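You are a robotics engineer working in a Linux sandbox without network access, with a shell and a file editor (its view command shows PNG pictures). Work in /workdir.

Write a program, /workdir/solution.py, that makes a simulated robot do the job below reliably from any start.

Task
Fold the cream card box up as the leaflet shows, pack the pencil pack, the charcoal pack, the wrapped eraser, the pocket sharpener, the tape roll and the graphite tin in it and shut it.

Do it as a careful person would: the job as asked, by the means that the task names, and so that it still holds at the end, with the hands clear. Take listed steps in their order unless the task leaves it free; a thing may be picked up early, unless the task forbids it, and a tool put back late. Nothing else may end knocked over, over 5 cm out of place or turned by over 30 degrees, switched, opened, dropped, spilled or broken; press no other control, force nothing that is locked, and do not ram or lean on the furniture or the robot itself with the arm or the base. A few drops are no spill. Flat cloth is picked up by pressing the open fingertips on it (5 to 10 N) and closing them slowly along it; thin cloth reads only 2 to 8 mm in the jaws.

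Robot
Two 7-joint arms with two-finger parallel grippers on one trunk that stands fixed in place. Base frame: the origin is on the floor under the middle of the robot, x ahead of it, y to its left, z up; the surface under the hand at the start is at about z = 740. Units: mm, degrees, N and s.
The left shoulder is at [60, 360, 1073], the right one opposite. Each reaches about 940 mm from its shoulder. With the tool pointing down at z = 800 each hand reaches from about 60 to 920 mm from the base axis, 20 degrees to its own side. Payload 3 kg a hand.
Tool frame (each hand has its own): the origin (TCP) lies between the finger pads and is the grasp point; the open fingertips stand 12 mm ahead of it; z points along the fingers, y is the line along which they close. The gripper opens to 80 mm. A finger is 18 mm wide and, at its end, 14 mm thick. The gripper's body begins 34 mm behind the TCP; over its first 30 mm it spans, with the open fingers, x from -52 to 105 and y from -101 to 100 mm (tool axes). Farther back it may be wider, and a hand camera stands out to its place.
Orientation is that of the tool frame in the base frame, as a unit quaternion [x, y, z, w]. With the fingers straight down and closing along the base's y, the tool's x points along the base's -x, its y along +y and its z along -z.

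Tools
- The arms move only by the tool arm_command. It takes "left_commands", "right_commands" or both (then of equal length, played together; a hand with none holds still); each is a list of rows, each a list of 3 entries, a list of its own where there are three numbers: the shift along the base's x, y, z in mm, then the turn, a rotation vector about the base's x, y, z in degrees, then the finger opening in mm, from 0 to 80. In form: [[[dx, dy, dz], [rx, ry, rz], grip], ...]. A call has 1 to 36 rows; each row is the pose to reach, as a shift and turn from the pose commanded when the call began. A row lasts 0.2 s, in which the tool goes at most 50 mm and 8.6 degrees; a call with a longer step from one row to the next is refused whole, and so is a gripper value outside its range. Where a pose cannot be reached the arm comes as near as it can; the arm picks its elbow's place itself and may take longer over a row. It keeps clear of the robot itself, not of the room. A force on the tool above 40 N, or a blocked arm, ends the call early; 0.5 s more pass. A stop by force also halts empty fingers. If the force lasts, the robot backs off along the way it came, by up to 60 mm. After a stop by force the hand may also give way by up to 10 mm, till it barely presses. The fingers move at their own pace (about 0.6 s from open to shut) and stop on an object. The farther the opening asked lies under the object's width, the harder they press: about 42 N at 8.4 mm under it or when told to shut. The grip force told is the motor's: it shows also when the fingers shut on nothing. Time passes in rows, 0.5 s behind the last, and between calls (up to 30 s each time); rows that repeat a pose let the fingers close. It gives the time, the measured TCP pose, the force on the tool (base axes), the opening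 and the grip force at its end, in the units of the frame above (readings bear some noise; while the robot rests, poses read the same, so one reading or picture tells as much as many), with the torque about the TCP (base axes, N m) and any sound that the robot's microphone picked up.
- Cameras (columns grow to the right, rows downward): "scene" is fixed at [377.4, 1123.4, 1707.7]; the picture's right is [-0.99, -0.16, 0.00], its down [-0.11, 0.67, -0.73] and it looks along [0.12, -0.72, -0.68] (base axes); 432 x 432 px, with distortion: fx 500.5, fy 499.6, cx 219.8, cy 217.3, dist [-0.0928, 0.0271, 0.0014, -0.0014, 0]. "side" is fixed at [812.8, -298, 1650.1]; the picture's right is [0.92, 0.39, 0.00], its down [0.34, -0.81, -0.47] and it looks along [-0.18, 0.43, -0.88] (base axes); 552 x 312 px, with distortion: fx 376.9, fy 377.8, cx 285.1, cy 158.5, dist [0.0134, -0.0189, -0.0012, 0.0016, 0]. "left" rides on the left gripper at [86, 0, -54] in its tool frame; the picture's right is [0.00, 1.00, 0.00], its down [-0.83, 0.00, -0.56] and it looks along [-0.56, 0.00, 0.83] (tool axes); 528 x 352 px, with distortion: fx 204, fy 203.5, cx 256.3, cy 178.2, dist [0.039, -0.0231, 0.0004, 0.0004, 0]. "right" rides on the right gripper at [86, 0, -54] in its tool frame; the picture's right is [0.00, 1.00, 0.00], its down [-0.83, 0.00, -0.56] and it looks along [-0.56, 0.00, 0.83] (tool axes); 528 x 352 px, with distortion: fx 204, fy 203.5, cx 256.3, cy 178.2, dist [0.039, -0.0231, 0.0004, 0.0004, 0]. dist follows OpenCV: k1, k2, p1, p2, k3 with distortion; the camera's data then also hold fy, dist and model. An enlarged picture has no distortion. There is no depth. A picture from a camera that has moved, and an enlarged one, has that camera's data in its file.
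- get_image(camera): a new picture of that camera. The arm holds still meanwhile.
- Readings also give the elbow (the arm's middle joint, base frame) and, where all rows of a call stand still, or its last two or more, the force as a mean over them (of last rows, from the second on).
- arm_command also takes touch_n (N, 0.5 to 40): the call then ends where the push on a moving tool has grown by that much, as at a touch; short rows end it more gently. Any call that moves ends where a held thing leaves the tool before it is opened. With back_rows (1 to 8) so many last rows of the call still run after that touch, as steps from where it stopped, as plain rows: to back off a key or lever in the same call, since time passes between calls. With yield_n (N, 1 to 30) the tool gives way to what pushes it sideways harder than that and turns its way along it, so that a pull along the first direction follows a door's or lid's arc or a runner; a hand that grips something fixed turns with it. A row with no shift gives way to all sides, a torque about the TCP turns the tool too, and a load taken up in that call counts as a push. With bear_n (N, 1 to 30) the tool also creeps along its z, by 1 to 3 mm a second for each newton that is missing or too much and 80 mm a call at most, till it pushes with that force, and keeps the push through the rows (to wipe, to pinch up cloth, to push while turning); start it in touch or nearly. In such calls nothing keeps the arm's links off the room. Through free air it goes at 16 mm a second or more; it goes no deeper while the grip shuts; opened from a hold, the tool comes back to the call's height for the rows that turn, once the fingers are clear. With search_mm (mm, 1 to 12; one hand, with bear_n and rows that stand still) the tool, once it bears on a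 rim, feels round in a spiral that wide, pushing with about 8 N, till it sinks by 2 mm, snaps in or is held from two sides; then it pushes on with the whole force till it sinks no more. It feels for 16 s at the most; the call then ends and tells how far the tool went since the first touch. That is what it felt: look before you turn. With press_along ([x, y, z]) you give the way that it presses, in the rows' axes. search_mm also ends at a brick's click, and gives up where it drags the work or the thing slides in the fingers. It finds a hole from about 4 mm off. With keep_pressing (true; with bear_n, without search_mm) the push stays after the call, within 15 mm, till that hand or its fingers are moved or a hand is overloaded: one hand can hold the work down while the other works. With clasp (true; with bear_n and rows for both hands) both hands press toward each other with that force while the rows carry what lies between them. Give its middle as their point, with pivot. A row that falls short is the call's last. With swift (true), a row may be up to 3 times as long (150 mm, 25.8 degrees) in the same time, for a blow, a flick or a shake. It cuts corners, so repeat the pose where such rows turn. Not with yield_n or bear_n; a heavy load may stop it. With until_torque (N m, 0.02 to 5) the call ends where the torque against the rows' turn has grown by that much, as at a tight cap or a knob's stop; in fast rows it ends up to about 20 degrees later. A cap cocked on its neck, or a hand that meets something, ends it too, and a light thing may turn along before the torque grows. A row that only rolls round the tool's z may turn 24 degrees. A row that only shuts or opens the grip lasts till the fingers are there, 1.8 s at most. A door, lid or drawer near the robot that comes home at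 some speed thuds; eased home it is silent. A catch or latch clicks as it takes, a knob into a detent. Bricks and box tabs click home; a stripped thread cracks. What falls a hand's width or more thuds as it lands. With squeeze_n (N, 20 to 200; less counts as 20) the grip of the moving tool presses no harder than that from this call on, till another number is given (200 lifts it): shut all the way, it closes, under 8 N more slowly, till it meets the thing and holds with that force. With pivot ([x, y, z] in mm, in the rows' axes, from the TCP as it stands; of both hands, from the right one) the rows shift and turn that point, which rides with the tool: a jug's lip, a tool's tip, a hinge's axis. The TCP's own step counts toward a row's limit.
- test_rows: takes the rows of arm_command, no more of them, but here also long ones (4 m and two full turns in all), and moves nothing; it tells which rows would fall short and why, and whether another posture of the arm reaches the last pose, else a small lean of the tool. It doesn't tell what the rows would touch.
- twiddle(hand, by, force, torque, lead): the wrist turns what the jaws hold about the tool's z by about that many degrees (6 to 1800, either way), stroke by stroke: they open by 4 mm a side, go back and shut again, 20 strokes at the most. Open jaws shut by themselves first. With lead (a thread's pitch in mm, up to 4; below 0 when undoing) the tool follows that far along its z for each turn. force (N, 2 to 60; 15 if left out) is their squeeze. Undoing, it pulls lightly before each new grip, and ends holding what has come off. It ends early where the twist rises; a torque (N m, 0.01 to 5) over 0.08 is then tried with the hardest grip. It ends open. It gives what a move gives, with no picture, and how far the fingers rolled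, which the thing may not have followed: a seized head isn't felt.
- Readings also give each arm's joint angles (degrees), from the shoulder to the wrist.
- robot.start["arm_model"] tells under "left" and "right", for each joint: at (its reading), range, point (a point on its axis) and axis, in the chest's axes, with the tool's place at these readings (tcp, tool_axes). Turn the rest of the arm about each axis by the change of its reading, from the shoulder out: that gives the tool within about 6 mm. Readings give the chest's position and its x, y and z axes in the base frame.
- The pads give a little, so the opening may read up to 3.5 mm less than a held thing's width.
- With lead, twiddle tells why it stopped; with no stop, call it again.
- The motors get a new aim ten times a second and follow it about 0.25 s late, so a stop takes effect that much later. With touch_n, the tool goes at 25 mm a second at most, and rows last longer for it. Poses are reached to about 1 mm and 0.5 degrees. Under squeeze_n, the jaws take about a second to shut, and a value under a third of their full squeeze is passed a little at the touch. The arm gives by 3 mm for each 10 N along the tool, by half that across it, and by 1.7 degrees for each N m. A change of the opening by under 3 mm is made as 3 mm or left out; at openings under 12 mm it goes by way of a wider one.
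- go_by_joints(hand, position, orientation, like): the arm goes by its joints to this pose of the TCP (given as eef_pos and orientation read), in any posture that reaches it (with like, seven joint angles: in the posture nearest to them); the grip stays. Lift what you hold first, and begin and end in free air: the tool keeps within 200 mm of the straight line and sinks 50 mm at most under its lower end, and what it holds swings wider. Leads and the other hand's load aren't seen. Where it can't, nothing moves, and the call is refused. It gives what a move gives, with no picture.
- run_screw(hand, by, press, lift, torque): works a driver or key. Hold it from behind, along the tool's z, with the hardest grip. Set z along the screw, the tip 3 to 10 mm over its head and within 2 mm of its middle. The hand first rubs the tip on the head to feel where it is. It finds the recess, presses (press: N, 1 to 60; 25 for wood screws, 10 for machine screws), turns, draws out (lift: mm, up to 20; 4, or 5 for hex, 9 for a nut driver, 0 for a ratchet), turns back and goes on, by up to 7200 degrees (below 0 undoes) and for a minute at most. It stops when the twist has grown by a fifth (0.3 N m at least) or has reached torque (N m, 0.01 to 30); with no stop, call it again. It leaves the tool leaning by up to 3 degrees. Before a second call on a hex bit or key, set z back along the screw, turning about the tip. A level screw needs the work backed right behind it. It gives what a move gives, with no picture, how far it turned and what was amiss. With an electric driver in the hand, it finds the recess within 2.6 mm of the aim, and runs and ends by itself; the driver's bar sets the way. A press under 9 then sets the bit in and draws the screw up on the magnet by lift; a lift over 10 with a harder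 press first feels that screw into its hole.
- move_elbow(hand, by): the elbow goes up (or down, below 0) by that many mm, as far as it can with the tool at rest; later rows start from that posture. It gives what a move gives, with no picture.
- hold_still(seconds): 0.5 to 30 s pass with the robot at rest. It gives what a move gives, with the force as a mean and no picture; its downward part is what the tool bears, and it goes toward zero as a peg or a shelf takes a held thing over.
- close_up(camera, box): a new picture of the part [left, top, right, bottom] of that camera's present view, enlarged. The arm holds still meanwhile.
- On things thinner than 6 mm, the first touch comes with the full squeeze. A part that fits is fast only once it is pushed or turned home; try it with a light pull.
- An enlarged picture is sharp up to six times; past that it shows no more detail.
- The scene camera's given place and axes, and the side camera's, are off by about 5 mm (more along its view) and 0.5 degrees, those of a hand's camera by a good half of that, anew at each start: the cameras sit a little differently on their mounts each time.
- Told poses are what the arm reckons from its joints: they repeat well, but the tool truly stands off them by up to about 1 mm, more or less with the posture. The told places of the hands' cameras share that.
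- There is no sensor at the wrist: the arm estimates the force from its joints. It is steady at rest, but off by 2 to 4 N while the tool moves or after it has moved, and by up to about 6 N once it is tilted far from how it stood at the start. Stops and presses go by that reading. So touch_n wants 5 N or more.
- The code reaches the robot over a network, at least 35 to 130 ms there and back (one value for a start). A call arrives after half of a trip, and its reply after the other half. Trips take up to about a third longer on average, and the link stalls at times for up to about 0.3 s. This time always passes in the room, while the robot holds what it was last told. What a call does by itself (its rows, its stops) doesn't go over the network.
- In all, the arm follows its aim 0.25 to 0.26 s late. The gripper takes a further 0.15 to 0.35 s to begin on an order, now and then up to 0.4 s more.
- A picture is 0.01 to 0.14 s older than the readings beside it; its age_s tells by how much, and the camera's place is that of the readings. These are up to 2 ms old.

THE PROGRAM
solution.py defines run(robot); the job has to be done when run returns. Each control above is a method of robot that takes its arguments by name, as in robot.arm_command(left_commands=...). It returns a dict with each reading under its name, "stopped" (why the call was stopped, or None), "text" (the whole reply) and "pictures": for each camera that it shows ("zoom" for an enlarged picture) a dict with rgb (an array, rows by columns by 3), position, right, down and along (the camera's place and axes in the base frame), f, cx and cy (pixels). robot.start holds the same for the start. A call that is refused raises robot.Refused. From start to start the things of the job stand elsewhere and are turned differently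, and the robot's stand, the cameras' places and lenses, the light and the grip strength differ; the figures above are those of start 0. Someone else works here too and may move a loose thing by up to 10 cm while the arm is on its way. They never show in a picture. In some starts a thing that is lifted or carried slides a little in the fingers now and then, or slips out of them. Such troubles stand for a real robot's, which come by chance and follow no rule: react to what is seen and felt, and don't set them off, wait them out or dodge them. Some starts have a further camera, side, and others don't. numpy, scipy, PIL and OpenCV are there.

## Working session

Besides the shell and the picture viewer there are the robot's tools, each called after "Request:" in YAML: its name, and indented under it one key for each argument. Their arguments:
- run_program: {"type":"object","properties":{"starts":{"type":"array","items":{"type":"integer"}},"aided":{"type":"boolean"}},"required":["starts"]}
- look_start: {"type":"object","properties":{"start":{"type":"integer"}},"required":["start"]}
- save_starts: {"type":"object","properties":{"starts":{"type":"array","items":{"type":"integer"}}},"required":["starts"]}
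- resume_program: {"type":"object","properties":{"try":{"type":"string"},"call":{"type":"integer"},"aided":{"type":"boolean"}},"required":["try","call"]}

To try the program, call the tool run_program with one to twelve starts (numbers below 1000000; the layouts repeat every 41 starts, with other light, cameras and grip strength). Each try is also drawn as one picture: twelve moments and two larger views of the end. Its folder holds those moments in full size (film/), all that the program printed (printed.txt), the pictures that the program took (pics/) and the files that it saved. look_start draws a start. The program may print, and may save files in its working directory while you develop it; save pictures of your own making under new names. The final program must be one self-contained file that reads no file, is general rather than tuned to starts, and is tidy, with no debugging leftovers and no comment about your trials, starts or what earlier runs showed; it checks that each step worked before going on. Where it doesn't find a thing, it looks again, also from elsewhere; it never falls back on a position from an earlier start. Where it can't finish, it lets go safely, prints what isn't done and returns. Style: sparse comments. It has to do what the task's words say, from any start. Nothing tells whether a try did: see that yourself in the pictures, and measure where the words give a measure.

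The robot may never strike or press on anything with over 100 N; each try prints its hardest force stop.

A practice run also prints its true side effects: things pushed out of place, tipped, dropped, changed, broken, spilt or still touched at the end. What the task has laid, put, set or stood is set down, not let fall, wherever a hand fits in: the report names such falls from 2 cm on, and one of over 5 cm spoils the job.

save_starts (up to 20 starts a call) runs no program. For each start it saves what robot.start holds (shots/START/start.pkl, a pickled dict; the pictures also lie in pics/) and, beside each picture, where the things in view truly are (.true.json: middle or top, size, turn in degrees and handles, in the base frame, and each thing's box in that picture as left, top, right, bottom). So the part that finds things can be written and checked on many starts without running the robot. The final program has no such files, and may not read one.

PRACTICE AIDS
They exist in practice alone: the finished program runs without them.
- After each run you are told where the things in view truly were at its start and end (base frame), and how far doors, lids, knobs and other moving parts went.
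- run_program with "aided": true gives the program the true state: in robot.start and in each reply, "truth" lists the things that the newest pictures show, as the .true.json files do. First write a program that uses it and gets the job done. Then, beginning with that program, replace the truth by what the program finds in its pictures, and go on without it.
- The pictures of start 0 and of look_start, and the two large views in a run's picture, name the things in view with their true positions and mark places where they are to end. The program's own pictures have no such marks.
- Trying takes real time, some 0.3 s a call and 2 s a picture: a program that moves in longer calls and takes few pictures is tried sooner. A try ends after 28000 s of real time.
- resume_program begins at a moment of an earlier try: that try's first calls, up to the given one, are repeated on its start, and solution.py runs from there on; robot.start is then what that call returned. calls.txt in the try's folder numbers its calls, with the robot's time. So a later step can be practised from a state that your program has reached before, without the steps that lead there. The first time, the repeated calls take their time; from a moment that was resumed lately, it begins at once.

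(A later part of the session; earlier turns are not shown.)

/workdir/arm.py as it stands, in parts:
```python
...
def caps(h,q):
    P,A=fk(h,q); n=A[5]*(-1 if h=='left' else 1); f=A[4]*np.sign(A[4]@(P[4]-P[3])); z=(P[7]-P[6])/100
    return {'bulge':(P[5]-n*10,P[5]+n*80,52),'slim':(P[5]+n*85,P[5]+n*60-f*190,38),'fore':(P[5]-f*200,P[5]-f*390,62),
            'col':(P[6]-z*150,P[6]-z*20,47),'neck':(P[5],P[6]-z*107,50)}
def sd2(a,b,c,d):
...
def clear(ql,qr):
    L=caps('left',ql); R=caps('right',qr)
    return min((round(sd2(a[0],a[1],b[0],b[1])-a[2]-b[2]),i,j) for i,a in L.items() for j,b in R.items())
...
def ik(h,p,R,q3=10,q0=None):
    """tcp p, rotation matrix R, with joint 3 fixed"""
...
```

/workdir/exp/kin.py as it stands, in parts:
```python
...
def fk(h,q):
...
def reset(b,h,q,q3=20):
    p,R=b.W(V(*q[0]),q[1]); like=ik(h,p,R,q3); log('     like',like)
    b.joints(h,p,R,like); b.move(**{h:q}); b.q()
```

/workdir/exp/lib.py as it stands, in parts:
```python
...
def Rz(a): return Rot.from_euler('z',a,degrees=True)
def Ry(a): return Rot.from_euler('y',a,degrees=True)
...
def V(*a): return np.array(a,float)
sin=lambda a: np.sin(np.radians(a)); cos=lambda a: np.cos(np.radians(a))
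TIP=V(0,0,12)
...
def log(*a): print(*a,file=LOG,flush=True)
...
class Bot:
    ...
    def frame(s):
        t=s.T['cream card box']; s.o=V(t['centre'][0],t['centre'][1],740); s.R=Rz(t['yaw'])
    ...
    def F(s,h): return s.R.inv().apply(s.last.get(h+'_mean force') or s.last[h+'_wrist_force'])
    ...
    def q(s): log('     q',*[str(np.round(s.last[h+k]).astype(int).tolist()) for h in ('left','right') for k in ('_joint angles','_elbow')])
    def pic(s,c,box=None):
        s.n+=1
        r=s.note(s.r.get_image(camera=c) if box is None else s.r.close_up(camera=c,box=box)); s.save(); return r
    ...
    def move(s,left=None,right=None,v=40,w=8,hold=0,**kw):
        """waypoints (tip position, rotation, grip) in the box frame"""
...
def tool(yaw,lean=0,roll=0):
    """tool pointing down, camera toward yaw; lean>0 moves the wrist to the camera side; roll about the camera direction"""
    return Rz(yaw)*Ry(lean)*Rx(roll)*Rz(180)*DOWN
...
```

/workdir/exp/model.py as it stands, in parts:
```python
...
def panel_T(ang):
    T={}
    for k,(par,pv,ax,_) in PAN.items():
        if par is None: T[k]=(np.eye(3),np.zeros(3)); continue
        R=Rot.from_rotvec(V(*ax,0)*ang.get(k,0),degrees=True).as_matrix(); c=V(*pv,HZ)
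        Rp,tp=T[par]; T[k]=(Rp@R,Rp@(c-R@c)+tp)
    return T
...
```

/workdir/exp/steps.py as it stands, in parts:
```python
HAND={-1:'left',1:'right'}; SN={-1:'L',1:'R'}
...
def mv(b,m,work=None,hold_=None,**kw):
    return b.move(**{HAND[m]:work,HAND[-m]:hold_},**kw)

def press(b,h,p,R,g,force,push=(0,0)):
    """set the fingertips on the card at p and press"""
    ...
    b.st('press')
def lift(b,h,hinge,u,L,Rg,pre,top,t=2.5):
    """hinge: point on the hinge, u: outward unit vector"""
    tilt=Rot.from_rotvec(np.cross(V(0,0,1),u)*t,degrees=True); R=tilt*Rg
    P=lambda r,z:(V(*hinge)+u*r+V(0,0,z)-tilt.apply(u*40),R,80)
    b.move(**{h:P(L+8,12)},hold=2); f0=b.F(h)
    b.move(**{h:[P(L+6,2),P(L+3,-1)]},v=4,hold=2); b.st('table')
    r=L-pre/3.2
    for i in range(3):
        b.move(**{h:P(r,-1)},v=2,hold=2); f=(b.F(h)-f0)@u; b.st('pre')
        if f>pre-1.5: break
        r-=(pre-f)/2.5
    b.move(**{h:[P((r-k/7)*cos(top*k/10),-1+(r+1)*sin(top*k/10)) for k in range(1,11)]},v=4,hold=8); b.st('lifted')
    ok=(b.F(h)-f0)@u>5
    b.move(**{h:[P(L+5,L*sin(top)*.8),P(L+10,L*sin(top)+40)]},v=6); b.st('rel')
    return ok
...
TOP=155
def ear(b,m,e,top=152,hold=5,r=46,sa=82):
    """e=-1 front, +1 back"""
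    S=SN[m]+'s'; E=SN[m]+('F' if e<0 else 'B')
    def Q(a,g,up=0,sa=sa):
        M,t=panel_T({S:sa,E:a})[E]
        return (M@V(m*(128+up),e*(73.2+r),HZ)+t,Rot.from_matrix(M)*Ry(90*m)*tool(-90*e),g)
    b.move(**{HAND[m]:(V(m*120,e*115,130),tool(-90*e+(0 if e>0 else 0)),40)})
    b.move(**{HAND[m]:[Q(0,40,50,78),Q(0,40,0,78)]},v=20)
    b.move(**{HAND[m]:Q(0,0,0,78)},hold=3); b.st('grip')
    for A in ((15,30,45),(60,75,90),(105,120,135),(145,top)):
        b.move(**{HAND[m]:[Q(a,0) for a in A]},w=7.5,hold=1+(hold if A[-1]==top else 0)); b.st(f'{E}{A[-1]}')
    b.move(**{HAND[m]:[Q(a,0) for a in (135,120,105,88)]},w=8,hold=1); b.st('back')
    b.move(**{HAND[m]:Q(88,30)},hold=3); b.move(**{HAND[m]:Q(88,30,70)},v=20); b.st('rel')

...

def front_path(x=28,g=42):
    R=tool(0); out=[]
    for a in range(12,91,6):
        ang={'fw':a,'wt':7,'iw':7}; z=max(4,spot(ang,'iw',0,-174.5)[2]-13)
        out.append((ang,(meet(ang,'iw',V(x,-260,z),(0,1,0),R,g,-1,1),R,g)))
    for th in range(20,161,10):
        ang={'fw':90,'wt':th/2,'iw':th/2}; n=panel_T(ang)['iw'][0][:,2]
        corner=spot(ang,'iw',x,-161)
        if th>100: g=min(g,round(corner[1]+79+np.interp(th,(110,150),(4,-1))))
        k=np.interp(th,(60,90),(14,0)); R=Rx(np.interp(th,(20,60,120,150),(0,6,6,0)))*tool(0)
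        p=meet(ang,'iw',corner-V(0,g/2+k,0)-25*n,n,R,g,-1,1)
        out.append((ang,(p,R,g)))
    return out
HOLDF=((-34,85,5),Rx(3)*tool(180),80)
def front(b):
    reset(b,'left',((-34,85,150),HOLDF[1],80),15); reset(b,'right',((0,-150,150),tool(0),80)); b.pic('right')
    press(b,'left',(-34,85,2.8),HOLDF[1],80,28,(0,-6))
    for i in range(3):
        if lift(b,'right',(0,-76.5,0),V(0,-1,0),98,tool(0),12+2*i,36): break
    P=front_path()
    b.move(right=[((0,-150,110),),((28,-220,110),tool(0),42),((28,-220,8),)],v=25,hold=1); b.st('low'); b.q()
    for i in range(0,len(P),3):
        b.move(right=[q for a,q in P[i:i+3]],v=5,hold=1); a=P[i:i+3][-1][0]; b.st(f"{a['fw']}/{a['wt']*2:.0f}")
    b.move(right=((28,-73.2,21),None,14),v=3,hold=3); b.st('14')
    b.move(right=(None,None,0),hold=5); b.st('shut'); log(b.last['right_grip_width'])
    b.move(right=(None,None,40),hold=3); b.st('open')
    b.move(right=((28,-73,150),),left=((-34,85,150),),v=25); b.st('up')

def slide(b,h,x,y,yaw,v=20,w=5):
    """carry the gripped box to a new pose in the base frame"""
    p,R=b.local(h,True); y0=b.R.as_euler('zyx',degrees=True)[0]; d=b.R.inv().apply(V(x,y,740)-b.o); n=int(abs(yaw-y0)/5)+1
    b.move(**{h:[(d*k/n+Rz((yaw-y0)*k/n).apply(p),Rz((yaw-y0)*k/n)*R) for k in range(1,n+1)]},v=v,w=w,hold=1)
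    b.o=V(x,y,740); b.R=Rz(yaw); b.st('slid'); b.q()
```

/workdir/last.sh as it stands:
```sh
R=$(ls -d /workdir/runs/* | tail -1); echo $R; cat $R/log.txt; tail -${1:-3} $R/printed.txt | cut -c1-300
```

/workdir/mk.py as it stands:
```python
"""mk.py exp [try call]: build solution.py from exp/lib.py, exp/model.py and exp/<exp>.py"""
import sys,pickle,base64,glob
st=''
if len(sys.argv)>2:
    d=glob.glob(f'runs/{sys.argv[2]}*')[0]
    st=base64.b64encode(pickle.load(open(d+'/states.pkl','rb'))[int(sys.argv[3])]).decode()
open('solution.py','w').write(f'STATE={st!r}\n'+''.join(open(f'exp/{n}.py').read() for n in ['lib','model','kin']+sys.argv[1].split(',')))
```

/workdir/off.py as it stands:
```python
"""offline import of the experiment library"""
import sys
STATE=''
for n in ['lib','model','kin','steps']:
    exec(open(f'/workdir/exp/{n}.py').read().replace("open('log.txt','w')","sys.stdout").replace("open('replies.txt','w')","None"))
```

```bash
cd /workdir
python3 - <<'E'
s=open('exp/steps.py').read()
a=s.index("def ear("); e=s.index("def front_path")
s=s[:a]+'''def ear(b,m,e,top=152,hold=15,r=46,sa=90,a0=-30):
    """e=-1 front, +1 back"""
    S=SN[m]+'s'; E=SN[m]+('F' if e<0 else 'B')
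    def Q(a,g,up=0,sa=sa):
        M,t=panel_T({S:sa,E:a})[E]
        return (M@V(m*(128+up),e*(73.2+r),HZ)+t,Rot.from_matrix(M)*Ry(90*m)*tool(-90*e),g)
    b.move(**{HAND[m]:Q(a0,40,90)})
    b.move(**{HAND[m]:Q(a0,40,0)},v=20)
    b.move(**{HAND[m]:Q(a0,0,0)},hold=3); b.st('grip')
    b.move(**{HAND[m]:[Q(a,0) for a in np.linspace(a0,top,24)[1:]]},w=8.5,hold=hold); b.st(f'{E}{top}')
    b.move(**{HAND[m]:[Q(a,0) for a in (135,120,105,88)]},w=8.5,hold=1); b.st('back')
    b.move(**{HAND[m]:Q(88,30)},hold=3); b.move(**{HAND[m]:Q(88,30,70)},v=20); b.st('rel')

def wall_pose(m,g,up=0,sa=90,y=0,yaw=270):
    M,t=panel_T({SN[m]+'s':sa})[SN[m]+'s']
    return (M@V(m*(128+up),y,HZ)+t,Rot.from_matrix(M)*Ry(90*m)*tool(yaw),g)
def ears(b,m,**kw):
    out=90-90*m; h=HAND[-m]
    mv(b,m,((m*135,0,150),tool(270),80),wall_pose(-m,50,100)); b.pic(HAND[m]); b.q()
    b.move(**{h:wall_pose(-m,50)},v=20); b.move(**{h:wall_pose(-m,0)},hold=3); b.st('held')
    for e in (1,-1):
        if e<0: mv(b,m,((m*135,0,130),tool(out),40)); b.q()
        ear(b,m,e,**kw)
    mv(b,m,((m*135,0,150),tool(out)),wall_pose(-m,50),hold=2); b.move(**{h:wall_pose(-m,50,100)},v=25); b.st('ears'); b.q()

'''+s[e:]
s=s.replace("def slide(","def _slide(").replace("def _slide(","def slide(")
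a=s.index("def front(b)"); e=s.index("def slide(")
s=s[:a]+'''def front(b,X=28):
    reset(b,'left',((-34,85,150),HOLDF[1],80),15); reset(b,'right',((0,-150,150),tool(0),80)); b.pic('right')
    press(b,'left',(-34,85,2.8),HOLDF[1],80,28,(0,-6))
    for i in range(4):
        if lift(b,'right',(0,-76.5,0),V(0,-1,0),98,tool(0),12,60,need=2.5): break
    P=front_path(X)[1:]
    b.move(right=[((X,-220,110),tool(0),42),((X,-220,15),)],v=25,hold=1); b.st('low'); b.q()
    b.move(right=[q for a,q in P[:10]],v=8,hold=1); b.st('72'); P=P[10:]
    for i in range(0,len(P),2):
        b.move(right=[q for a,q in P[i:i+2]],v=5,hold=1); a=P[i:i+2][-1][0]; b.st(f"{a['fw']}/{a['wt']*2:.0f}")
    b.move(right=((X,-73.2,21),None,14),v=3,hold=3); b.st('14')
    b.move(right=(None,None,0),hold=5); b.st('shut'); log(b.last['right_grip_width'])
    b.move(right=(None,None,40),hold=3); b.st('open')
    b.move(right=((X,-73,150),),left=((-34,85,150),),v=25); b.st('up')

'''+s[e:]
s=s.replace("pre,top,t=2.5):","pre,top,t=2.5,need=5):").replace("ok=(b.F(h)-f0)@u>5","ok=(b.F(h)-f0)@u>need")
s=s.replace("b.move(**{h:[P(L+5,L*sin(top)*.8),P(L+10,L*sin(top)+40)]},v=6)","b.move(**{h:[P(L*cos(top/2)+2,L*sin(top)*.75),P(L+8,L*sin(top)*.7),P(L+10,L*sin(top)+30)]},v=10)")
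open('exp/steps.py','w').write(s)
E
cat > exp/e6.py <<'E'
def run(robot):
    b=Bot(robot); b.frame()
    ears(b,-1); b.frame()
    ears(b,1); b.frame()
    b.move(left=((-130,0,130),tool(180),50),right=((250,-60,200),tool(300),80))
    b.move(left=[wall_pose(-1,50,100,yaw=90),wall_pose(-1,50,yaw=90)],v=25); b.move(left=wall_pose(-1,0,yaw=90),hold=3); b.st('held')
    slide(b,'left',580,250,-93); slide(b,'left',580,250,-15)
    b.move(left=wall_pose(-1,50,yaw=90),hold=2); b.move(left=wall_pose(-1,50,100,yaw=90),v=25); b.st('free'); b.frame()
    front(b)
    b.move(left=((0,120,200),tool(90),80),right=((0,-120,200),tool(270),80)); b.pic('left'); b.pic('right'); b.pic('scene'); b.st('end')
E
python3 mk.py steps,e6 034 51
```

```text
(no output)
```

Request:
resume_program:
  try: "034_start2"
  call: 51
  aided: true

```text
start 2: the program crashed; ended at 200 s after 41 calls; force stops 0; side effects: set box right front ear is still touched; set box left side is still touched; picture: runs/035_start2/film.png
truly, at the start (base frame, mm): cream card box middle [540.0, 159.0, 741.0], turned -94.0 degrees; pencil pack middle [459.0, -186.0, 753.0], turned 105.0 degrees; cream card box inside top [542.0, 159.0, 743.0], turned -94.0 degrees; charcoal pack middle [521.0, -179.0, 753.0], turned 105.0 degrees; wrapped eraser middle [590.0, -200.0, 753.0], turned 105.0 degrees; pocket sharpener middle [565.0, -108.0, 755.0], turned 105.0 degrees; tape roll middle [652.0, -184.0, 754.0], turned 105.0 degrees; graphite tin middle [627.0, -91.0, 754.0], turned 105.0 degrees; cream card box back wall middle [640.0, 152.0, 741.0], turned to -0.0 degrees (shut 90.0, open 0.0); goods tray middle [551.0, -161.0, 746.0], turned 105.0 degrees; cream card box lid middle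 [735.0, 147.0, 741.0], turned to 0.0 degrees (shut 90.0, open 0.0); cream card box left back ear middle [647.0, 277.0, 741.0], turned to 0.0 degrees (shut 90.0, open 0.0); cream card box right back ear middle [632.0, 28.0, 741.0], turned to 0.0 degrees (shut 90.0, open 0.0); cream card box left side middle [548.0, 284.0, 741.0], turned to 0.0 degrees (shut 90.0, open 0.0); cream card box right side middle [532.0, 34.0, 741.0], turned to 0.0 degrees (shut 90.0, open 0.0); cream card box left lid wing middle [745.0, 261.0, 741.0], turned to 0.0 degrees (shut 90.0, open 0.0)
truly, at the end (base frame, mm): cream card box middle [539.0, 159.0, 742.0], turned -93.0 degrees; pencil pack middle [459.0, -186.0, 753.0], turned 105.0 degrees; cream card box inside top [541.0, 158.0, 743.0], turned -93.0 degrees; charcoal pack middle [521.0, -179.0, 753.0], turned 105.0 degrees; wrapped eraser middle [590.0, -200.0, 753.0], turned 105.0 degrees; pocket sharpener middle [565.0, -108.0, 755.0], turned 105.0 degrees; tape roll middle [652.0, -184.0, 754.0], turned 105.0 degrees; graphite tin middle [627.0, -91.0, 754.0], turned 105.0 degrees; cream card box left side middle [544.0, 260.0, 765.0], turned to 90.2 degrees (shut 90.0, open 0.0); cream card box right front ear middle [446.0, 86.0, 765.0], turned to 57.2 degrees (shut 90.0, open 0.0); cream card box front wall middle [439.0, 164.0, 742.0], turned to 0.3 degrees (shut 90.0, open 0.0); cream card box wall top middle [412.0, 165.0, 742.0], turned to -0.0 degrees (shut 90.0, open 0.0); cream card box left back ear middle [618.0, 230.0, 765.0], turned to 86.3 degrees (shut 90.0, open 0.0); cream card box left front ear middle [468.0, 235.0, 765.0], turned to 85.7 degrees (shut 90.0, open 0.0); cream card box inner wall middle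 [386.0, 166.0, 742.0], turned to -0.0 degrees (shut 90.0, open 0.0); cream card box right side middle [534.0, 57.0, 765.0], turned to 89.9 degrees (shut 90.0, open 0.0)
truly, parts that move: cream card box back wall turns from 90 (shut) to 0 (open) degrees: -0 at the start, -0.2 to -0 on the way, 0 at the end; cream card box lid turns from 90 (shut) to 0 (open) degrees: 0 at the start, 0 to 0 on the way, 0 at the end; cream card box left back ear turns from 90 (shut) to 0 (open) degrees: 0 at the start, -65.4 to 151.4 on the way, 86.3 at the end; cream card box right back ear turns from 90 (shut) to 0 (open) degrees: 0 at the start, -64.7 to 151.5 on the way, 86.2 at the end; cream card box left side turns from 90 (shut) to 0 (open) degrees: 0 at the start, 0 to 157.1 on the way, 90.2 at the end; cream card box right side turns from 90 (shut) to 0 (open) degrees: 0 at the start, 0 to 156.8 on the way, 89.9 at the end; cream card box left lid wing turns from 90 (shut) to 0 (open) degrees: 0 at the start, 0 to 0.1 on the way, 0.1 at the end; cream card box left front ear turns from 90 (shut) to 0 (open) degrees: -0 at the start, -62.9 to 150 on the way, 85.7 at the end
Traceback (most recent call last):
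  File "solution.py", line 319, in run
    ears(b,1); b.frame()
    ~~~~^^^^^
  File "solution.py", line 279, in ears
    ear(b,m,e,**kw)
    ~~~^^^^^^^^^^^^
  File "solution.py", line 266, in ear
    b.move(**{HAND[m]:[Q(a,0) for a in np.linspace(a0,top,24)[1:]]},w=8.5,hold=hold); b.st(f'{E}{top}')
    ~~~~~~^^^^^^^^^^^^^^^^^^^^^^^^^^^^^^^^^^^^^^^^^^^^^^^^^^^^^^^^^^^^^^^^^^^^^^^^^^
  File "solution.py", line 90, in move
    if s.strict and not kw.get('touch_n'): s.st('halt'); s.q(); s.pic('scene'); raise SystemError('halt')
                                                                                ^^^^^^^^^^^^^^^^^^^^^^^^^
SystemError: halt
```

```bash
cd /workdir && sh last.sh | cut -c1-210
```

```text
/workdir/runs/035_start2
     q [-6, 7, 14, 139, -3, 35, 7] [178, 353, 1378] [39, 28, 2, 109, -1, 43, 45] [230, -217, 1312]
 55 held       L[-134.5    0.5  149.9][1.3 0.9 0.2] R[101.6  -0.6  27. ][-0.1 -0.   0.6] box[ 0.1 -1.   2. ]0/0 Rs=89.7 RB=-35.4 RF=-34.8 Ls=92.9 LB=-35.9
 58 grip       L[-124.7  113.8   27.5][-0.5  1.5  0.3] R[101.7  -0.5  27.2][0.  0.2 0.3] box[ 0.1 -1.   2. ]0/0 Rs=89.9 LB=-29.6 RB=-35.4 RF=-34.8 Ls=91.1 bw=-0.2
 60 LB152      L[-79.5  32.9  27.5][ 2.7 -0.3  0.8] R[101.4   0.3  27.5][-2.6  0.2  0.5] box[-1.1  0.9  2. ]-1/0 Rs=89.4 LB=151.4 Ls=89.1 RB=-35.4 RF=-34.7 LF=-34.3 fw=0.4
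 61 back       L[-55.3  75.2  27.3][ 1.8 -0.8  1.3] R[101.2   0.2  27.4][-2.8  0.8  0.7] box[-1.  -0.1  2. ]0/0 Rs=89.0 LB=87.6 Ls=89.2 RB=-35.4 RF=-34.7
 63 rel        L[-55.7  74.8  96.9][0.6 0.8 0.9] R[101.7   0.1  27.3][-1.6 -0.3  0.6] box[0. 0. 2.]0/0 Rs=89.6 LB=86.3 RB=-35.4 RF=-34.7 Ls=89.0 fw=0.4
     q [-36, 13, 42, 138, -16, 33, -74] [197, 390, 1368] [40, 40, 2, 107, -2, 33, 46] [263, -189, 1263]
 67 grip       L[-123.7 -112.9   27.5][0.1 0.9 2.1] R[101.5  -0.1  27.3][-0.4 -0.9  0.1] box[ 0.1 -1.   2. ]0/0 Rs=89.8 LF=-29.7 RB=-35.4 RF=-34.7 Ls=89.8 fw=0.4
 69 LF152      L[-78.8 -34.   27.3][ 0.2 -2.9  1.7] R[101.8   1.   27.6][ 1.   2.3 -0.6] box[0. 0. 2.]0/0 Rs=89.7 LF=150.0 Ls=90.7 RB=-35.4 RF=-34.7 fw=0.3 LB=86.3
 70 back       L[-55.5 -75.2  27.5][-2.3  0.4  0.3] R[102.2  -0.5  27.1][ 4.1  0.2 -1.1] box[ 1.1 -0.9  2. ]0/0 Rs=90.6 LF=88.3 fw=0.3 Ls=90.6 RB=-35.4 RF=-34.7
 72 rel        L[-55.9 -74.8  97.4][ 0.6 -0.3  1. ] R[101.7  -0.5  27.2][ 0.9 -1.1 -1.5] box[ 0.1 -1.   2. ]0/0 Rs=89.8 LF=85.7 RB=-35.4 RF=-34.7 Ls=90.1 fw=0.3
 74 ears       L[-134.1    0.3  149.9][ 1.2 -0.2  0.5] R[102.   -0.2 127.8][-1.4 -0.5 -1.2] box[ 0.1 -1.   2. ]0/0 Rs=89.8 Ls=90.1 RB=-35.4 RF=-34.7 LB=86.3 LF=85.7 fw=0.3
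     q [0, 6, 7, 139, -1, 35, -84] [177, 349, 1378] [39, 28, 2, 109, -1, 43, 45] [230, -217, 1312]
     q [10, 10, 1, 139, 0, 32, 9] [193, 334, 1370] [37, 23, 2, 114, -1, 43, 43] [216, -238, 1333]
 78 held       L[-100.7    0.1   28. ][0.9 0.2 1.8] R[134.9  -0.  149.9][ 0.2  0.8 -0.2] box[1.  0.1 2. ]0/0 Ls=89.8 LB=86.3 LF=85.7 Rs=89.8 fw=0.3 RB=-35.4
 81 grip       L[-100.8    0.1   28. ][-0.5  0.9  2.6] R[125.  112.8  27.3][-1.7 -0.   0.2] box[1.  0.1 2. ]0/0 Ls=89.9 RB=-30.1 LB=86.3 LF=85.7 Rs=89.8 fw=0.3
 83 RB152      L[-100.8    0.1   28. ][0.8 0.6 1.8] R[79.8 32.8 27.8][ 0.1  0.9 -0.9] box[1.  0.1 2. ]0/0 Ls=90.1 RB=151.5 Rs=90.1 LB=86.3 LF=85.7 RF=-34.7 fw=0.3
 84 back       L[-100.9    0.1   28. ][-0.   0.5  3.4] R[55.8 74.8 27.3][-0.2 -0.5  0.7] box[1.  0.1 2. ]0/0 Ls=89.9 RB=87.7 LB=86.3 LF=85.7 Rs=90.4
 86 rel        L[-100.7    0.1   28. ][0.4 1.5 1.4] R[55.6 74.4 97.3][ 0.  -0.2 -1.1] box[1.  0.1 2. ]0/0 Ls=89.9 LB=86.3 LF=85.7 RB=86.3 Rs=90.3 fw=0.3
     q [13, 25, -1, 137, 1, 18, 8] [262, 315, 1325] [18, 26, 22, 114, -14, 41, -38] [249, -266, 1322]
 90 grip       L[-100.8    0.2   28. ][0.8 0.2 0.9] R[ 124.8 -113.4   27. ][ 0.1 -0.4  0.2] box[1.  0.1 2. ]0/0 Ls=90.0 RF=-29.4 LB=86.3 LF=85.7 Rs=90.3 fw=0.3
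   >> right hand out of reach, approached as far as the arm can: row 12 (row 12: the arm would meet the other arm; short by 6.0 mm and 8.0 degrees)
 91 halt       L[-101.2    0.2   28. ][-1.5  1.4  2.5] R[ 63.3 -98.4  26.9][ 2.3 -0.7 -0.4] box[0. 0. 2.]0/0 Ls=90.2 RF=57.2 fw=0.3 LB=86.3 LF=85.7 Rs=89.9
     q [13, 25, -1, 137, 1, 18, 8] [263, 315, 1325] [30, 38, 20, 115, -24, 31, -53] [267, -208, 1275]
    if s.strict and not kw.get('touch_n'): s.st('halt'); s.q(); s.pic('scene'); raise SystemError('halt')
                                                                                ^^^^^^^^^^^^^^^^^^^^^^^^^
SystemError: halt
```

```bash
cd /workdir
python3 - <<'E'
import json,glob,numpy as np,pickle
for s in range(40):
    T={}
    for f in glob.glob(f'shots/{s}/pics/*.true.json'):
        for t in json.load(open(f))['things']: T[t['name']]=t
    b=T['cream card box']; tr=T['goods tray']; other=[k for k in T if not k.startswith('cream') and k not in('goods tray','pencil pack','charcoal pack','wrapped eraser','pocket sharpener','tape roll','graphite tin')]
    st=pickle.load(open(f'shots/{s}/start.pkl','rb'))
    print(s,'box',np.round(b['centre']).astype(int).tolist(),round(b['yaw']),'tray',np.round(tr['centre'][:2]).astype(int).tolist(),round(tr['yaw']),[(k[:8],np.round(T[k].get('centre',T[k].get('top'))[:2]).astype(int).tolist(),round(T[k]['yaw'])) for k in other],'S' if 'side' in st['pictures'] else '-')
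E
```

```text
0 box [589, 243, 741] 46 tray [516, -115] -106 [] S
1 box [604, 263, 741] 32 tray [586, -180] 124 [] S
2 box [540, 159, 741] -94 tray [551, -161] 105 [] S
3 box [580, 240, 741] -54 tray [607, -150] 161 [] S
4 box [466, 93, 741] -84 tray [480, -272] -104 [] S
5 box [485, 79, 741] -68 tray [520, -263] -104 [] STraceback (most recent call last):
  File "<stdin>", line 6, in <module>
KeyError: 'goods tray'
```

```bash
cd /workdir && ls; python3 - <<'E'
import json,glob,numpy as np,pickle,cv2
tiles=[]
for s in range(40):
    st=pickle.load(open(f'shots/{s}/start.pkl','rb'))
    T={}
    for f in glob.glob(f'shots/{s}/pics/*.true.json'):
        for t in json.load(open(f))['things']: T[t['name']]=t
    b=T.get('cream card box'); tr=T.get('goods tray')
    print(s,np.round(b['centre']).astype(int).tolist(),round(b['yaw']),tr and (np.round(tr['centre'][:2]).astype(int).tolist(),round(tr['yaw'])),'S' if 'side' in st['pictures'] else '-',end=' | ')
    if s%3==2: print()
print(list(st['pictures']['scene'].keys()))
E
```

```text
arm.py
exp
geo.py
last.sh
lib0.py
mk.py
mont.py
off.py
pics
runs
shots
solution.py
start0
tools_summ.py
0 [589, 243, 741] 46 ([516, -115], -106) S | 1 [604, 263, 741] 32 ([586, -180], 124) S | 2 [540, 159, 741] -94 ([551, -161], 105) S | 
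3 [580, 240, 741] -54 ([607, -150], 161) S | 4 [466, 93, 741] -84 ([480, -272], -104) S | 5 [485, 79, 741] -68 ([520, -263], -104) S | 
6 [527, 214, 741] -111 None S | 7 [572, 200, 741] -91 ([582, -273], -86) S | 8 [538, 152, 741] -113 ([552, -380], 56) S | 
9 [472, 158, 741] -81 ([578, -216], -178) S | 10 [423, 220, 741] 16 ([561, -229], 10) S | 11 [648, 203, 741] -13 ([629, -171], -155) S | 
12 [418, 202, 741] -110 None S | 13 [551, 152, 741] -81 ([662, -209], 167) S | 14 [429, 121, 741] 18 ([610, -163], 103) S | 
15 [536, 203, 741] -27 None S | 16 [649, 295, 741] -163 ([527, -179], 8) S | 17 [578, 221, 741] -43 None S | 
18 [536, 234, 741] -98 ([545, -152], -133) S | 19 [444, 122, 741] -31 ([498, -279], -78) S | 20 [601, 137, 741] -3 ([659, -231], 26) S | 
21 [568, 88, 741] -85 ([538, -319], -1) S | 22 [636, 48, 741] 0 ([562, -326], 178) S | 23 [592, 189, 741] 0 ([528, -214], -153) S | 
24 [650, 244, 741] -4 ([595, -114], -103) S | 25 [605, 115, 741] 45 None S | 26 [475, 154, 741] -90 None S | 
27 [635, 130, 741] 22 None S | 28 [556, 38, 741] -94 ([460, -338], -146) S | 29 [544, 139, 741] -90 ([486, -254], -179) S | 
30 [476, 35, 741] -111 ([522, -360], 99) S | 31 [587, 102, 741] -80 ([535, -257], -100) S | 32 [501, 239, 741] -117 ([589, -150], -73) S | 
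33 [554, 275, 741] -1 ([562, -90], 93) S | 34 [479, -44, 741] 16 None S | 35 [546, 207, 741] -102 ([649, -135], -72) S | 
36 [512, 149, 741] -102 ([523, -182], 157) S | 37 [513, 277, 741] -74 ([426, -181], 46) S | 38 [514, 250, 741] -142 ([592, -190], -176) S | 
39 [479, 95, 741] -60 ([522, -342], 139) S | ['position', 'right', 'down', 'along', 'f', 'cx', 'cy', 'fy', 'dist', 'model', 'age_s', 'rgb']
```

```bash
cd /workdir && cat > topv.py <<'E'
import numpy as np,pickle,cv2
def project(c,P):
    d=np.asarray(P,float)-c['position']; z=d@np.array(c['along']); x=d@np.array(c['right'])/z; y=d@np.array(c['down'])/z
    if 'dist' in c:
        k1,k2,p1,p2,k3=c['dist']; r=x*x+y*y; k=1+r*(k1+r*(k2+r*k3))
        x,y=x*k+2*p1*x*y+p2*(r+2*x*x),y*k+p1*(r+2*y*y)+2*p2*x*y
        x=np.where(r>2.6,1e3,x)
    return np.stack([np.where(z>1,c['f']*x+c['cx'],-9),c.get('fy',c['f'])*y+c['cy']],-1)
def top(c,x0,x1,y0,y1,s,z=740):
    X,Y=np.meshgrid(np.arange(x1,x0,-s),np.arange(y1,y0,-s),indexing='ij')
    uv=project(c,np.stack([X,Y,X*0+z],-1)).astype(np.float32)
    return cv2.remap(c['rgb'],uv[...,0],uv[...,1],cv2.INTER_LINEAR)
if __name__=='__main__':
    T=[]
    for s in range(40):
        c=pickle.load(open(f'shots/{s}/start.pkl','rb'))['pictures']['scene']
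        im=top(c,200,1100,-500,900,5)[...,::-1].copy()
        for x in (400,600,800,1000):
            for y in (-300,0,300,600): cv2.drawMarker(im,((900-y)//5,(1100-x)//5),(0,0,255),cv2.MARKER_CROSS,5)
        cv2.putText(im,str(s),(3,14),0,.5,(0,255,255),1); T.append(im)
    cv2.imwrite('/tmp/m.png',np.vstack([np.hstack(T[i:i+7]+[T[0]*0]*(7-len(T[i:i+7]))) for i in range(0,40,7)]))
E
python3 topv.py
```

```text
(no output)
```

View /tmp/m.png

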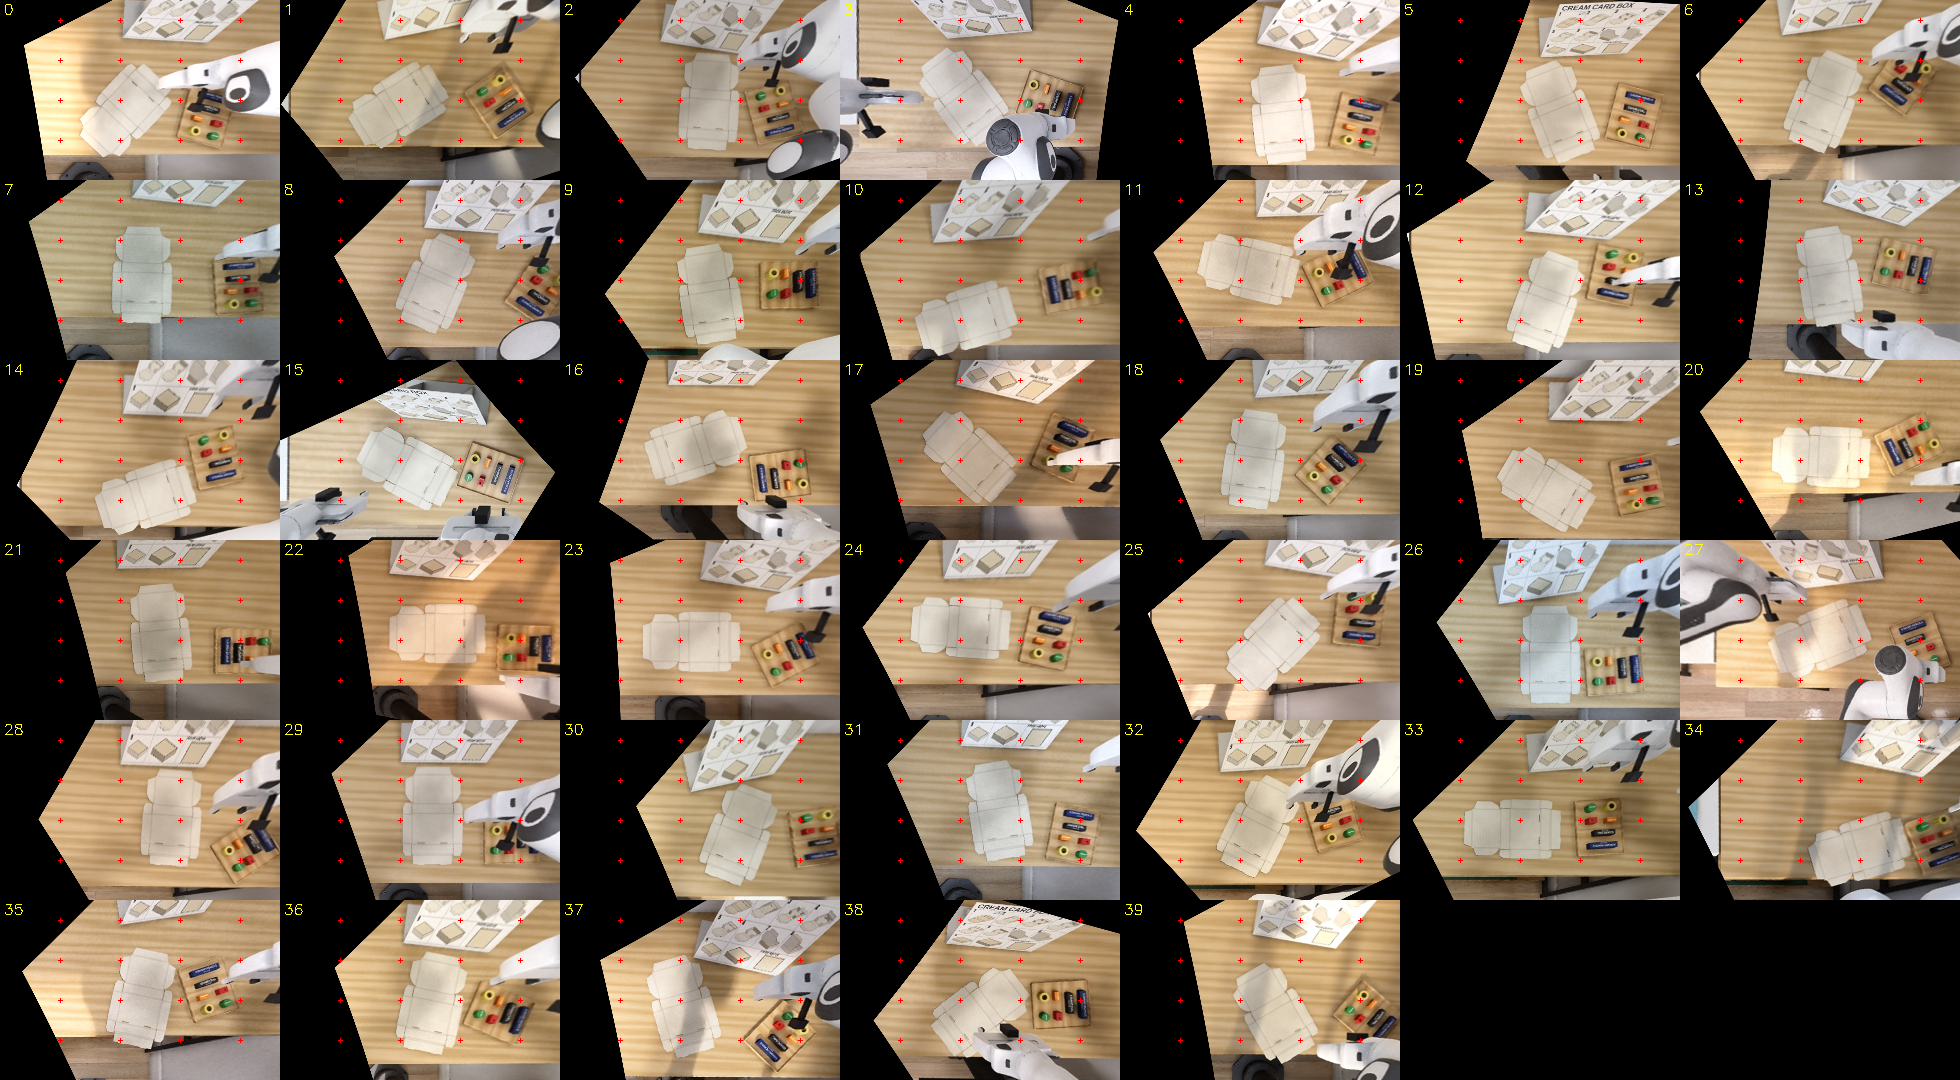

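```bash
cd /workdir
python3 - <<'E'
from off import *
import arm
o=V(540,159,740); B=Rz(-93)
def Q(m,e,a,r=46):
    S=SN[m]+'s'; E=SN[m]+('F' if e<0 else 'B'); M,t=panel_T({S:90,E:a})[E]
    return (M@V(m*128,e*(73.2+r),HZ)+t,Rot.from_matrix(M)*Ry(90*m)*tool(-90*e))
def J(h,q,q3):
    R=B*q[1]; return ik(h,o+B.apply(q[0])-R.apply(TIP),R,q3)
for o in (V(540,159,740),V(460,230,740),V(560,260,740)):
  for m in (-1,1):
    for e in (1,-1):
      out=[]
      for qh,qw,yh in ((0,20,0),(30,20,0),(30,20,45*e),(30,0,45*e),(15,15,45*e)):
        H=J(HAND[-m],wall_pose(-m,0,y=yh),qh); c=[]
        for a in (30,60,90,120,152):
            W=J(HAND[m],Q(m,e,a),qw)
            c.append(arm.clear(*((W,H) if m<0 else (H,W)))[0])
        out.append(min(c))
      print(o,m,e,out,H)
E
```

```text
[540. 159. 740.] -1 1 [31, 31, 44, 11, 36] [ 25.  45.  15.  98. -17.  39.  52.]
[540. 159. 740.] -1 -1 [56, 71, 60, 49, 60] [ 29.  37.  15. 114. -18.  31.  59.]
[540. 159. 740.] 1 1 [26, 71, 60, 38, 32] [ -6.  31.  15. 127. -19.  24.  21.]
[540. 159. 740.] 1 -1 [-73, -17, 2, 60, 41] [ -7.  22.  15. 144. -21.  15.  25.]
[460. 230. 740.] -1 1 [25, 25, 38, 0, 29] [ 34.  44.  15. 101. -17.  37.  62.]
[460. 230. 740.] -1 -1 [71, 71, 60, 34, 60] [ 39.  37.  15. 114. -18.  31.  69.]Traceback (most recent call last):
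  File "<stdin>", line 17, in <module>
  File "/workdir/arm.py", line 27, in clear
    L=caps('left',ql); R=caps('right',qr)
                         ~~~~^^^^^^^^^^^^
  File "/workdir/arm.py", line 20, in caps
    P,A=fk(h,q); n=A[5]*(-1 if h=='left' else 1); f=A[4]*np.sign(A[4]@(P[4]-P[3])); z=(P[7]-P[6])/100
        ~~^^^^^
  File "/workdir/arm.py", line 10, in fk
    r=Rot.from_rotvec(a*(q[i]-m['at'][i]),degrees=True).as_matrix()
                         ~^^^
TypeError: 'NoneType' object is not subscriptable
```

```bash
cd /workdir && cat > /tmp/drift.py <<'E'
import sys; sys.path.insert(0,'/workdir')
from off import *
import glob
def track(h,q,p1,R1,n=20,W=np.ones(7)):
    q=np.array(q,float); P,A,M=fk(h,q); p0=P[7]; R0=Rot.from_matrix(M); rv=(R1*R0.inv()).as_rotvec()
    for k in range(1,n+1):
        p=p0+(p1-p0)*k/n; R=Rot.from_rotvec(rv*k/n)*R0
        for i in range(2):
            P,A,M=fk(h,q); e=np.r_[p-P[7],300*Rot.from_matrix(R.as_matrix()@M.T).as_rotvec()]
            J=np.array([np.r_[np.cross(A[k],P[7]-P[k]),300*A[k]] for k in range(7)]).T*W
            q+=W*np.degrees(J.T@np.linalg.solve(J@J.T+10*np.eye(6),e))
    return q
rows=[json.loads(l) for l in open(glob.glob('/workdir/runs/035*/replies.txt')[0])]
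rows=[r for r in rows if 'left_joint angles' in r]
for a,b in zip(rows,rows[1:]):
    for h in ('left','right'):
        q0,q1=np.array(a[h+'_joint angles']),np.array(b[h+'_joint angles'])
        if np.abs(q1-q0).max()>8:
            q=track(h,q0,np.array(b[h+'_eef_pos']),Rot.from_quat(b[h+'_orientation']))
            print(b['n'],h[0],q0.round(),q1.round(),'pred q3',round(q[2]),'q7',round(q[6]))
E
python3 /tmp/drift.py
```

```text
52 l [-13.   9.  28. 138.  11.  33. -88.] [ -6.   7.  14. 139.  -3.  35.   7.] pred q3 14 q7 7
54 r [ 39.  28.   2. 109.  -1.  43.  45.] [ 40.  40.   2. 107.  -2.  33.  46.] pred q3 2 q7 45
56 l [ -6.   7.  14. 139.  -3.  35.   7.] [  0.  26.   8. 115.  -5.  40.  38.] pred q3 8 q7 39
57 l [  0.  26.   8. 115.  -5.  40.  38.] [  2.  37.   6. 113.  -7.  30.  39.] pred q3 6 q7 40
59 l [  2.  37.   6. 113.  -7.  31.  39.] [ -30.   38.   40.  126.  -48.   32. -109.] pred q3 -27 q7 195
61 l [ -30.   38.   40.  126.  -48.   32. -109.] [-15.  38.  29. 118. -34.  32. -53.] pred q3 29 q7 -53
63 l [-15.  38.  29. 118. -34.  32. -53.] [-20.  30.  35. 120. -27.  38. -58.] pred q3 35 q7 -57
64 l [-20.  30.  35. 120. -27.  38. -58.] [-36.  13.  42. 138. -16.  33. -74.] pred q3 42 q7 -74
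65 l [-36.  13.  42. 138. -16.  33. -74.] [ -34.   -6.   47.  160.   10.   24. -209.] pred q3 58 q7 -212
66 l [ -34.   -6.   47.  160.   10.   24. -209.] [ -23.   18.   24.  155.  -40.   11. -172.] pred q3 24 q7 -173
68 l [ -23.   18.   25.  155.  -40.   12. -173.] [ 22.  22.  -6. 142.   7.  16. -22.] pred q3 53 q7 -332
70 l [ 22.  22.  -6. 142.   7.  16. -22.] [ 11.  19.   6. 148. -11.  12. -68.] pred q3 5 q7 -68
72 l [ 11.  19.   6. 148. -10.  12. -68.] [  7.   7.  12. 150.  -4.  23. -73.] pred q3 11 q7 -73
73 l [  7.   7.  12. 150.  -4.  23. -73.] [  0.   6.   7. 139.  -1.  35. -84.] pred q3 7 q7 -84
74 r [ 40.  40.   2. 107.  -2.  33.  46.] [ 39.  28.   2. 109.  -1.  43.  45.] pred q3 2 q7 45
75 l [  0.   6.   7. 139.  -1.  35. -84.] [ 10.  10.   1. 139.  -0.  32.   9.] pred q3 1 q7 9
77 l [ 10.  10.   1. 139.  -0.  32.   9.] [ 13.  25.  -1. 137.   1.  18.   8.] pred q3 1 q7 10
79 r [ 37.  23.   2. 114.  -1.  43.  43.] [37. 40. -4. 90.  4. 50. 65.] pred q3 -4 q7 65
80 r [37. 40. -4. 90.  4. 50. 65.] [38. 50. -5. 88.  6. 42. 63.] pred q3 -3 q7 64
82 r [38. 50. -5. 88.  6. 42. 63.] [ 16.  50.  28.  96. -32.  43. -90.] pred q3 -36 q7 229
84 r [ 16.  50.  28.  96. -32.  43. -90.] [ 27.  54.  16.  82. -19.  46. -35.] pred q3 17 q7 -35
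87 r [ 26.  47.  18.  84. -17.  52. -36.] [ 18.  26.  22. 114. -14.  41. -38.] pred q3 22 q7 -38
88 r [ 18.  26.  22. 114. -14.  41. -38.] [   1.   25.   46.  128.  -30.   38. -138.] pred q3 46 q7 -138
89 r [   1.   25.   46.  128.  -30.   38. -138.] [  10.   36.   35.  126.  -42.   30. -130.] pred q3 34 q7 -130
91 r [  10.   36.   35.  126.  -42.   30. -130.] [ 30.  38.  20. 115. -24.  31. -53.] pred q3 19 q7 -54
```

```bash
cd /workdir
python3 - <<'E'
import arm,json,glob,numpy as np
out=[]
for f in sorted(glob.glob('runs/*/replies.txt')):
    for l in open(f):
        r=json.loads(l)
        if 'left_joint angles' not in r: continue
        c=arm.clear(r['left_joint angles'],r['right_joint angles'])
        hit='meet the other' in r.get('text','')
        if hit or c[0]<45: out.append((c,hit,f[5:8],r['n']))
seen=set()
for o in sorted(out):
    k=(o[0],o[1],o[2])
    if k not in seen: print(o)
    seen.add(k)
E
```

```text
((-5, 'bulge', 'neck'), True, '035', 91)
((8, 'bulge', 'neck'), False, '026', 107)
((13, 'bulge', 'bulge'), False, '030', 148)
((15, 'bulge', 'bulge'), False, '035', 68)
((16, 'neck', 'bulge'), False, '025', 107)
((21, 'bulge', 'bulge'), False, '035', 84)
((26, 'bulge', 'bulge'), False, '034', 35)
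((26, 'bulge', 'col'), True, '026', 109)
((26, 'bulge', 'neck'), False, '028', 114)
((28, 'col', 'bulge'), True, '025', 117)
((29, 'bulge', 'bulge'), False, '030', 142)
((30, 'bulge', 'bulge'), False, '030', 144)
((31, 'neck', 'bulge'), False, '025', 115)
((34, 'bulge', 'bulge'), False, '030', 145)
((35, 'neck', 'bulge'), False, '025', 114)
((37, 'bulge', 'bulge'), False, '034', 34)
((37, 'bulge', 'bulge'), False, '035', 86)
((39, 'bulge', 'bulge'), False, '035', 71)
((39, 'bulge', 'neck'), False, '025', 99)
((40, 'bulge', 'bulge'), False, '030', 141)
((40, 'bulge', 'bulge'), False, '031', 150)
((40, 'bulge', 'bulge'), False, '035', 70)
((40, 'bulge', 'neck'), False, '025', 103)
((40, 'slim', 'bulge'), False, '028', 116)
((41, 'bulge', 'bulge'), False, '025', 0)
((41, 'bulge', 'bulge'), False, '034', 26)
((41, 'bulge', 'col'), True, '028', 120)
((42, 'bulge', 'bulge'), False, '034', 33)
((42, 'bulge', 'col'), False, '025', 104)
((42, 'neck', 'bulge'), False, '025', 113)
((43, 'bulge', 'bulge'), False, '031', 151)
((43, 'bulge', 'bulge'), False, '034', 12)
((43, 'bulge', 'col'), False, '035', 63)
((44, 'bulge', 'bulge'), False, '033', 12)
```

```bash
cd /workdir && sed -i "s/'col':(P\[6\]-z\*150,P\[6\]-z\*20,47)/'col':(P[6]-z*150,P[6]-z*20,72)/" arm.py
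cat > exp/e6.py <<'E'
def run(robot):
    b=Bot(robot); b.frame()
    b.move(left=wall_pose(-1,50),hold=2); b.move(left=wall_pose(-1,50,100),right=((135,0,130),),v=25)
    reset(b,'left',wall_pose(-1,50,100,y=-45),30); reset(b,'right',((125,-113,130),tool(120),40),15)
    b.move(left=wall_pose(-1,50,y=-45),v=20); b.move(left=wall_pose(-1,0,y=-45),hold=3)
    ear(b,1,-1); b.q()
    b.move(left=wall_pose(-1,50,y=-45),right=((135,-60,150),),hold=2); b.move(left=wall_pose(-1,50,100,y=-45),v=25); b.frame()
    b.move(left=((-130,0,130),tool(180),50),right=((250,-60,200),tool(30),80))
    b.move(left=[wall_pose(-1,50,100,yaw=90),wall_pose(-1,50,yaw=90)],v=25); b.move(left=wall_pose(-1,0,yaw=90),hold=3); b.st('held')
    slide(b,'left',580,250,-93); slide(b,'left',580,250,-15)
    b.move(left=wall_pose(-1,50,yaw=90),hold=2); b.move(left=wall_pose(-1,50,100,yaw=90),v=25); b.st('free'); b.frame()
    front(b)
    b.move(left=((0,120,200),tool(90),80),right=((0,-120,200),tool(270),80)); b.pic('left'); b.pic('right'); b.pic('scene'); b.st('end')
E
python3 mk.py steps,e6 035 86
```

```text
(no output)
```

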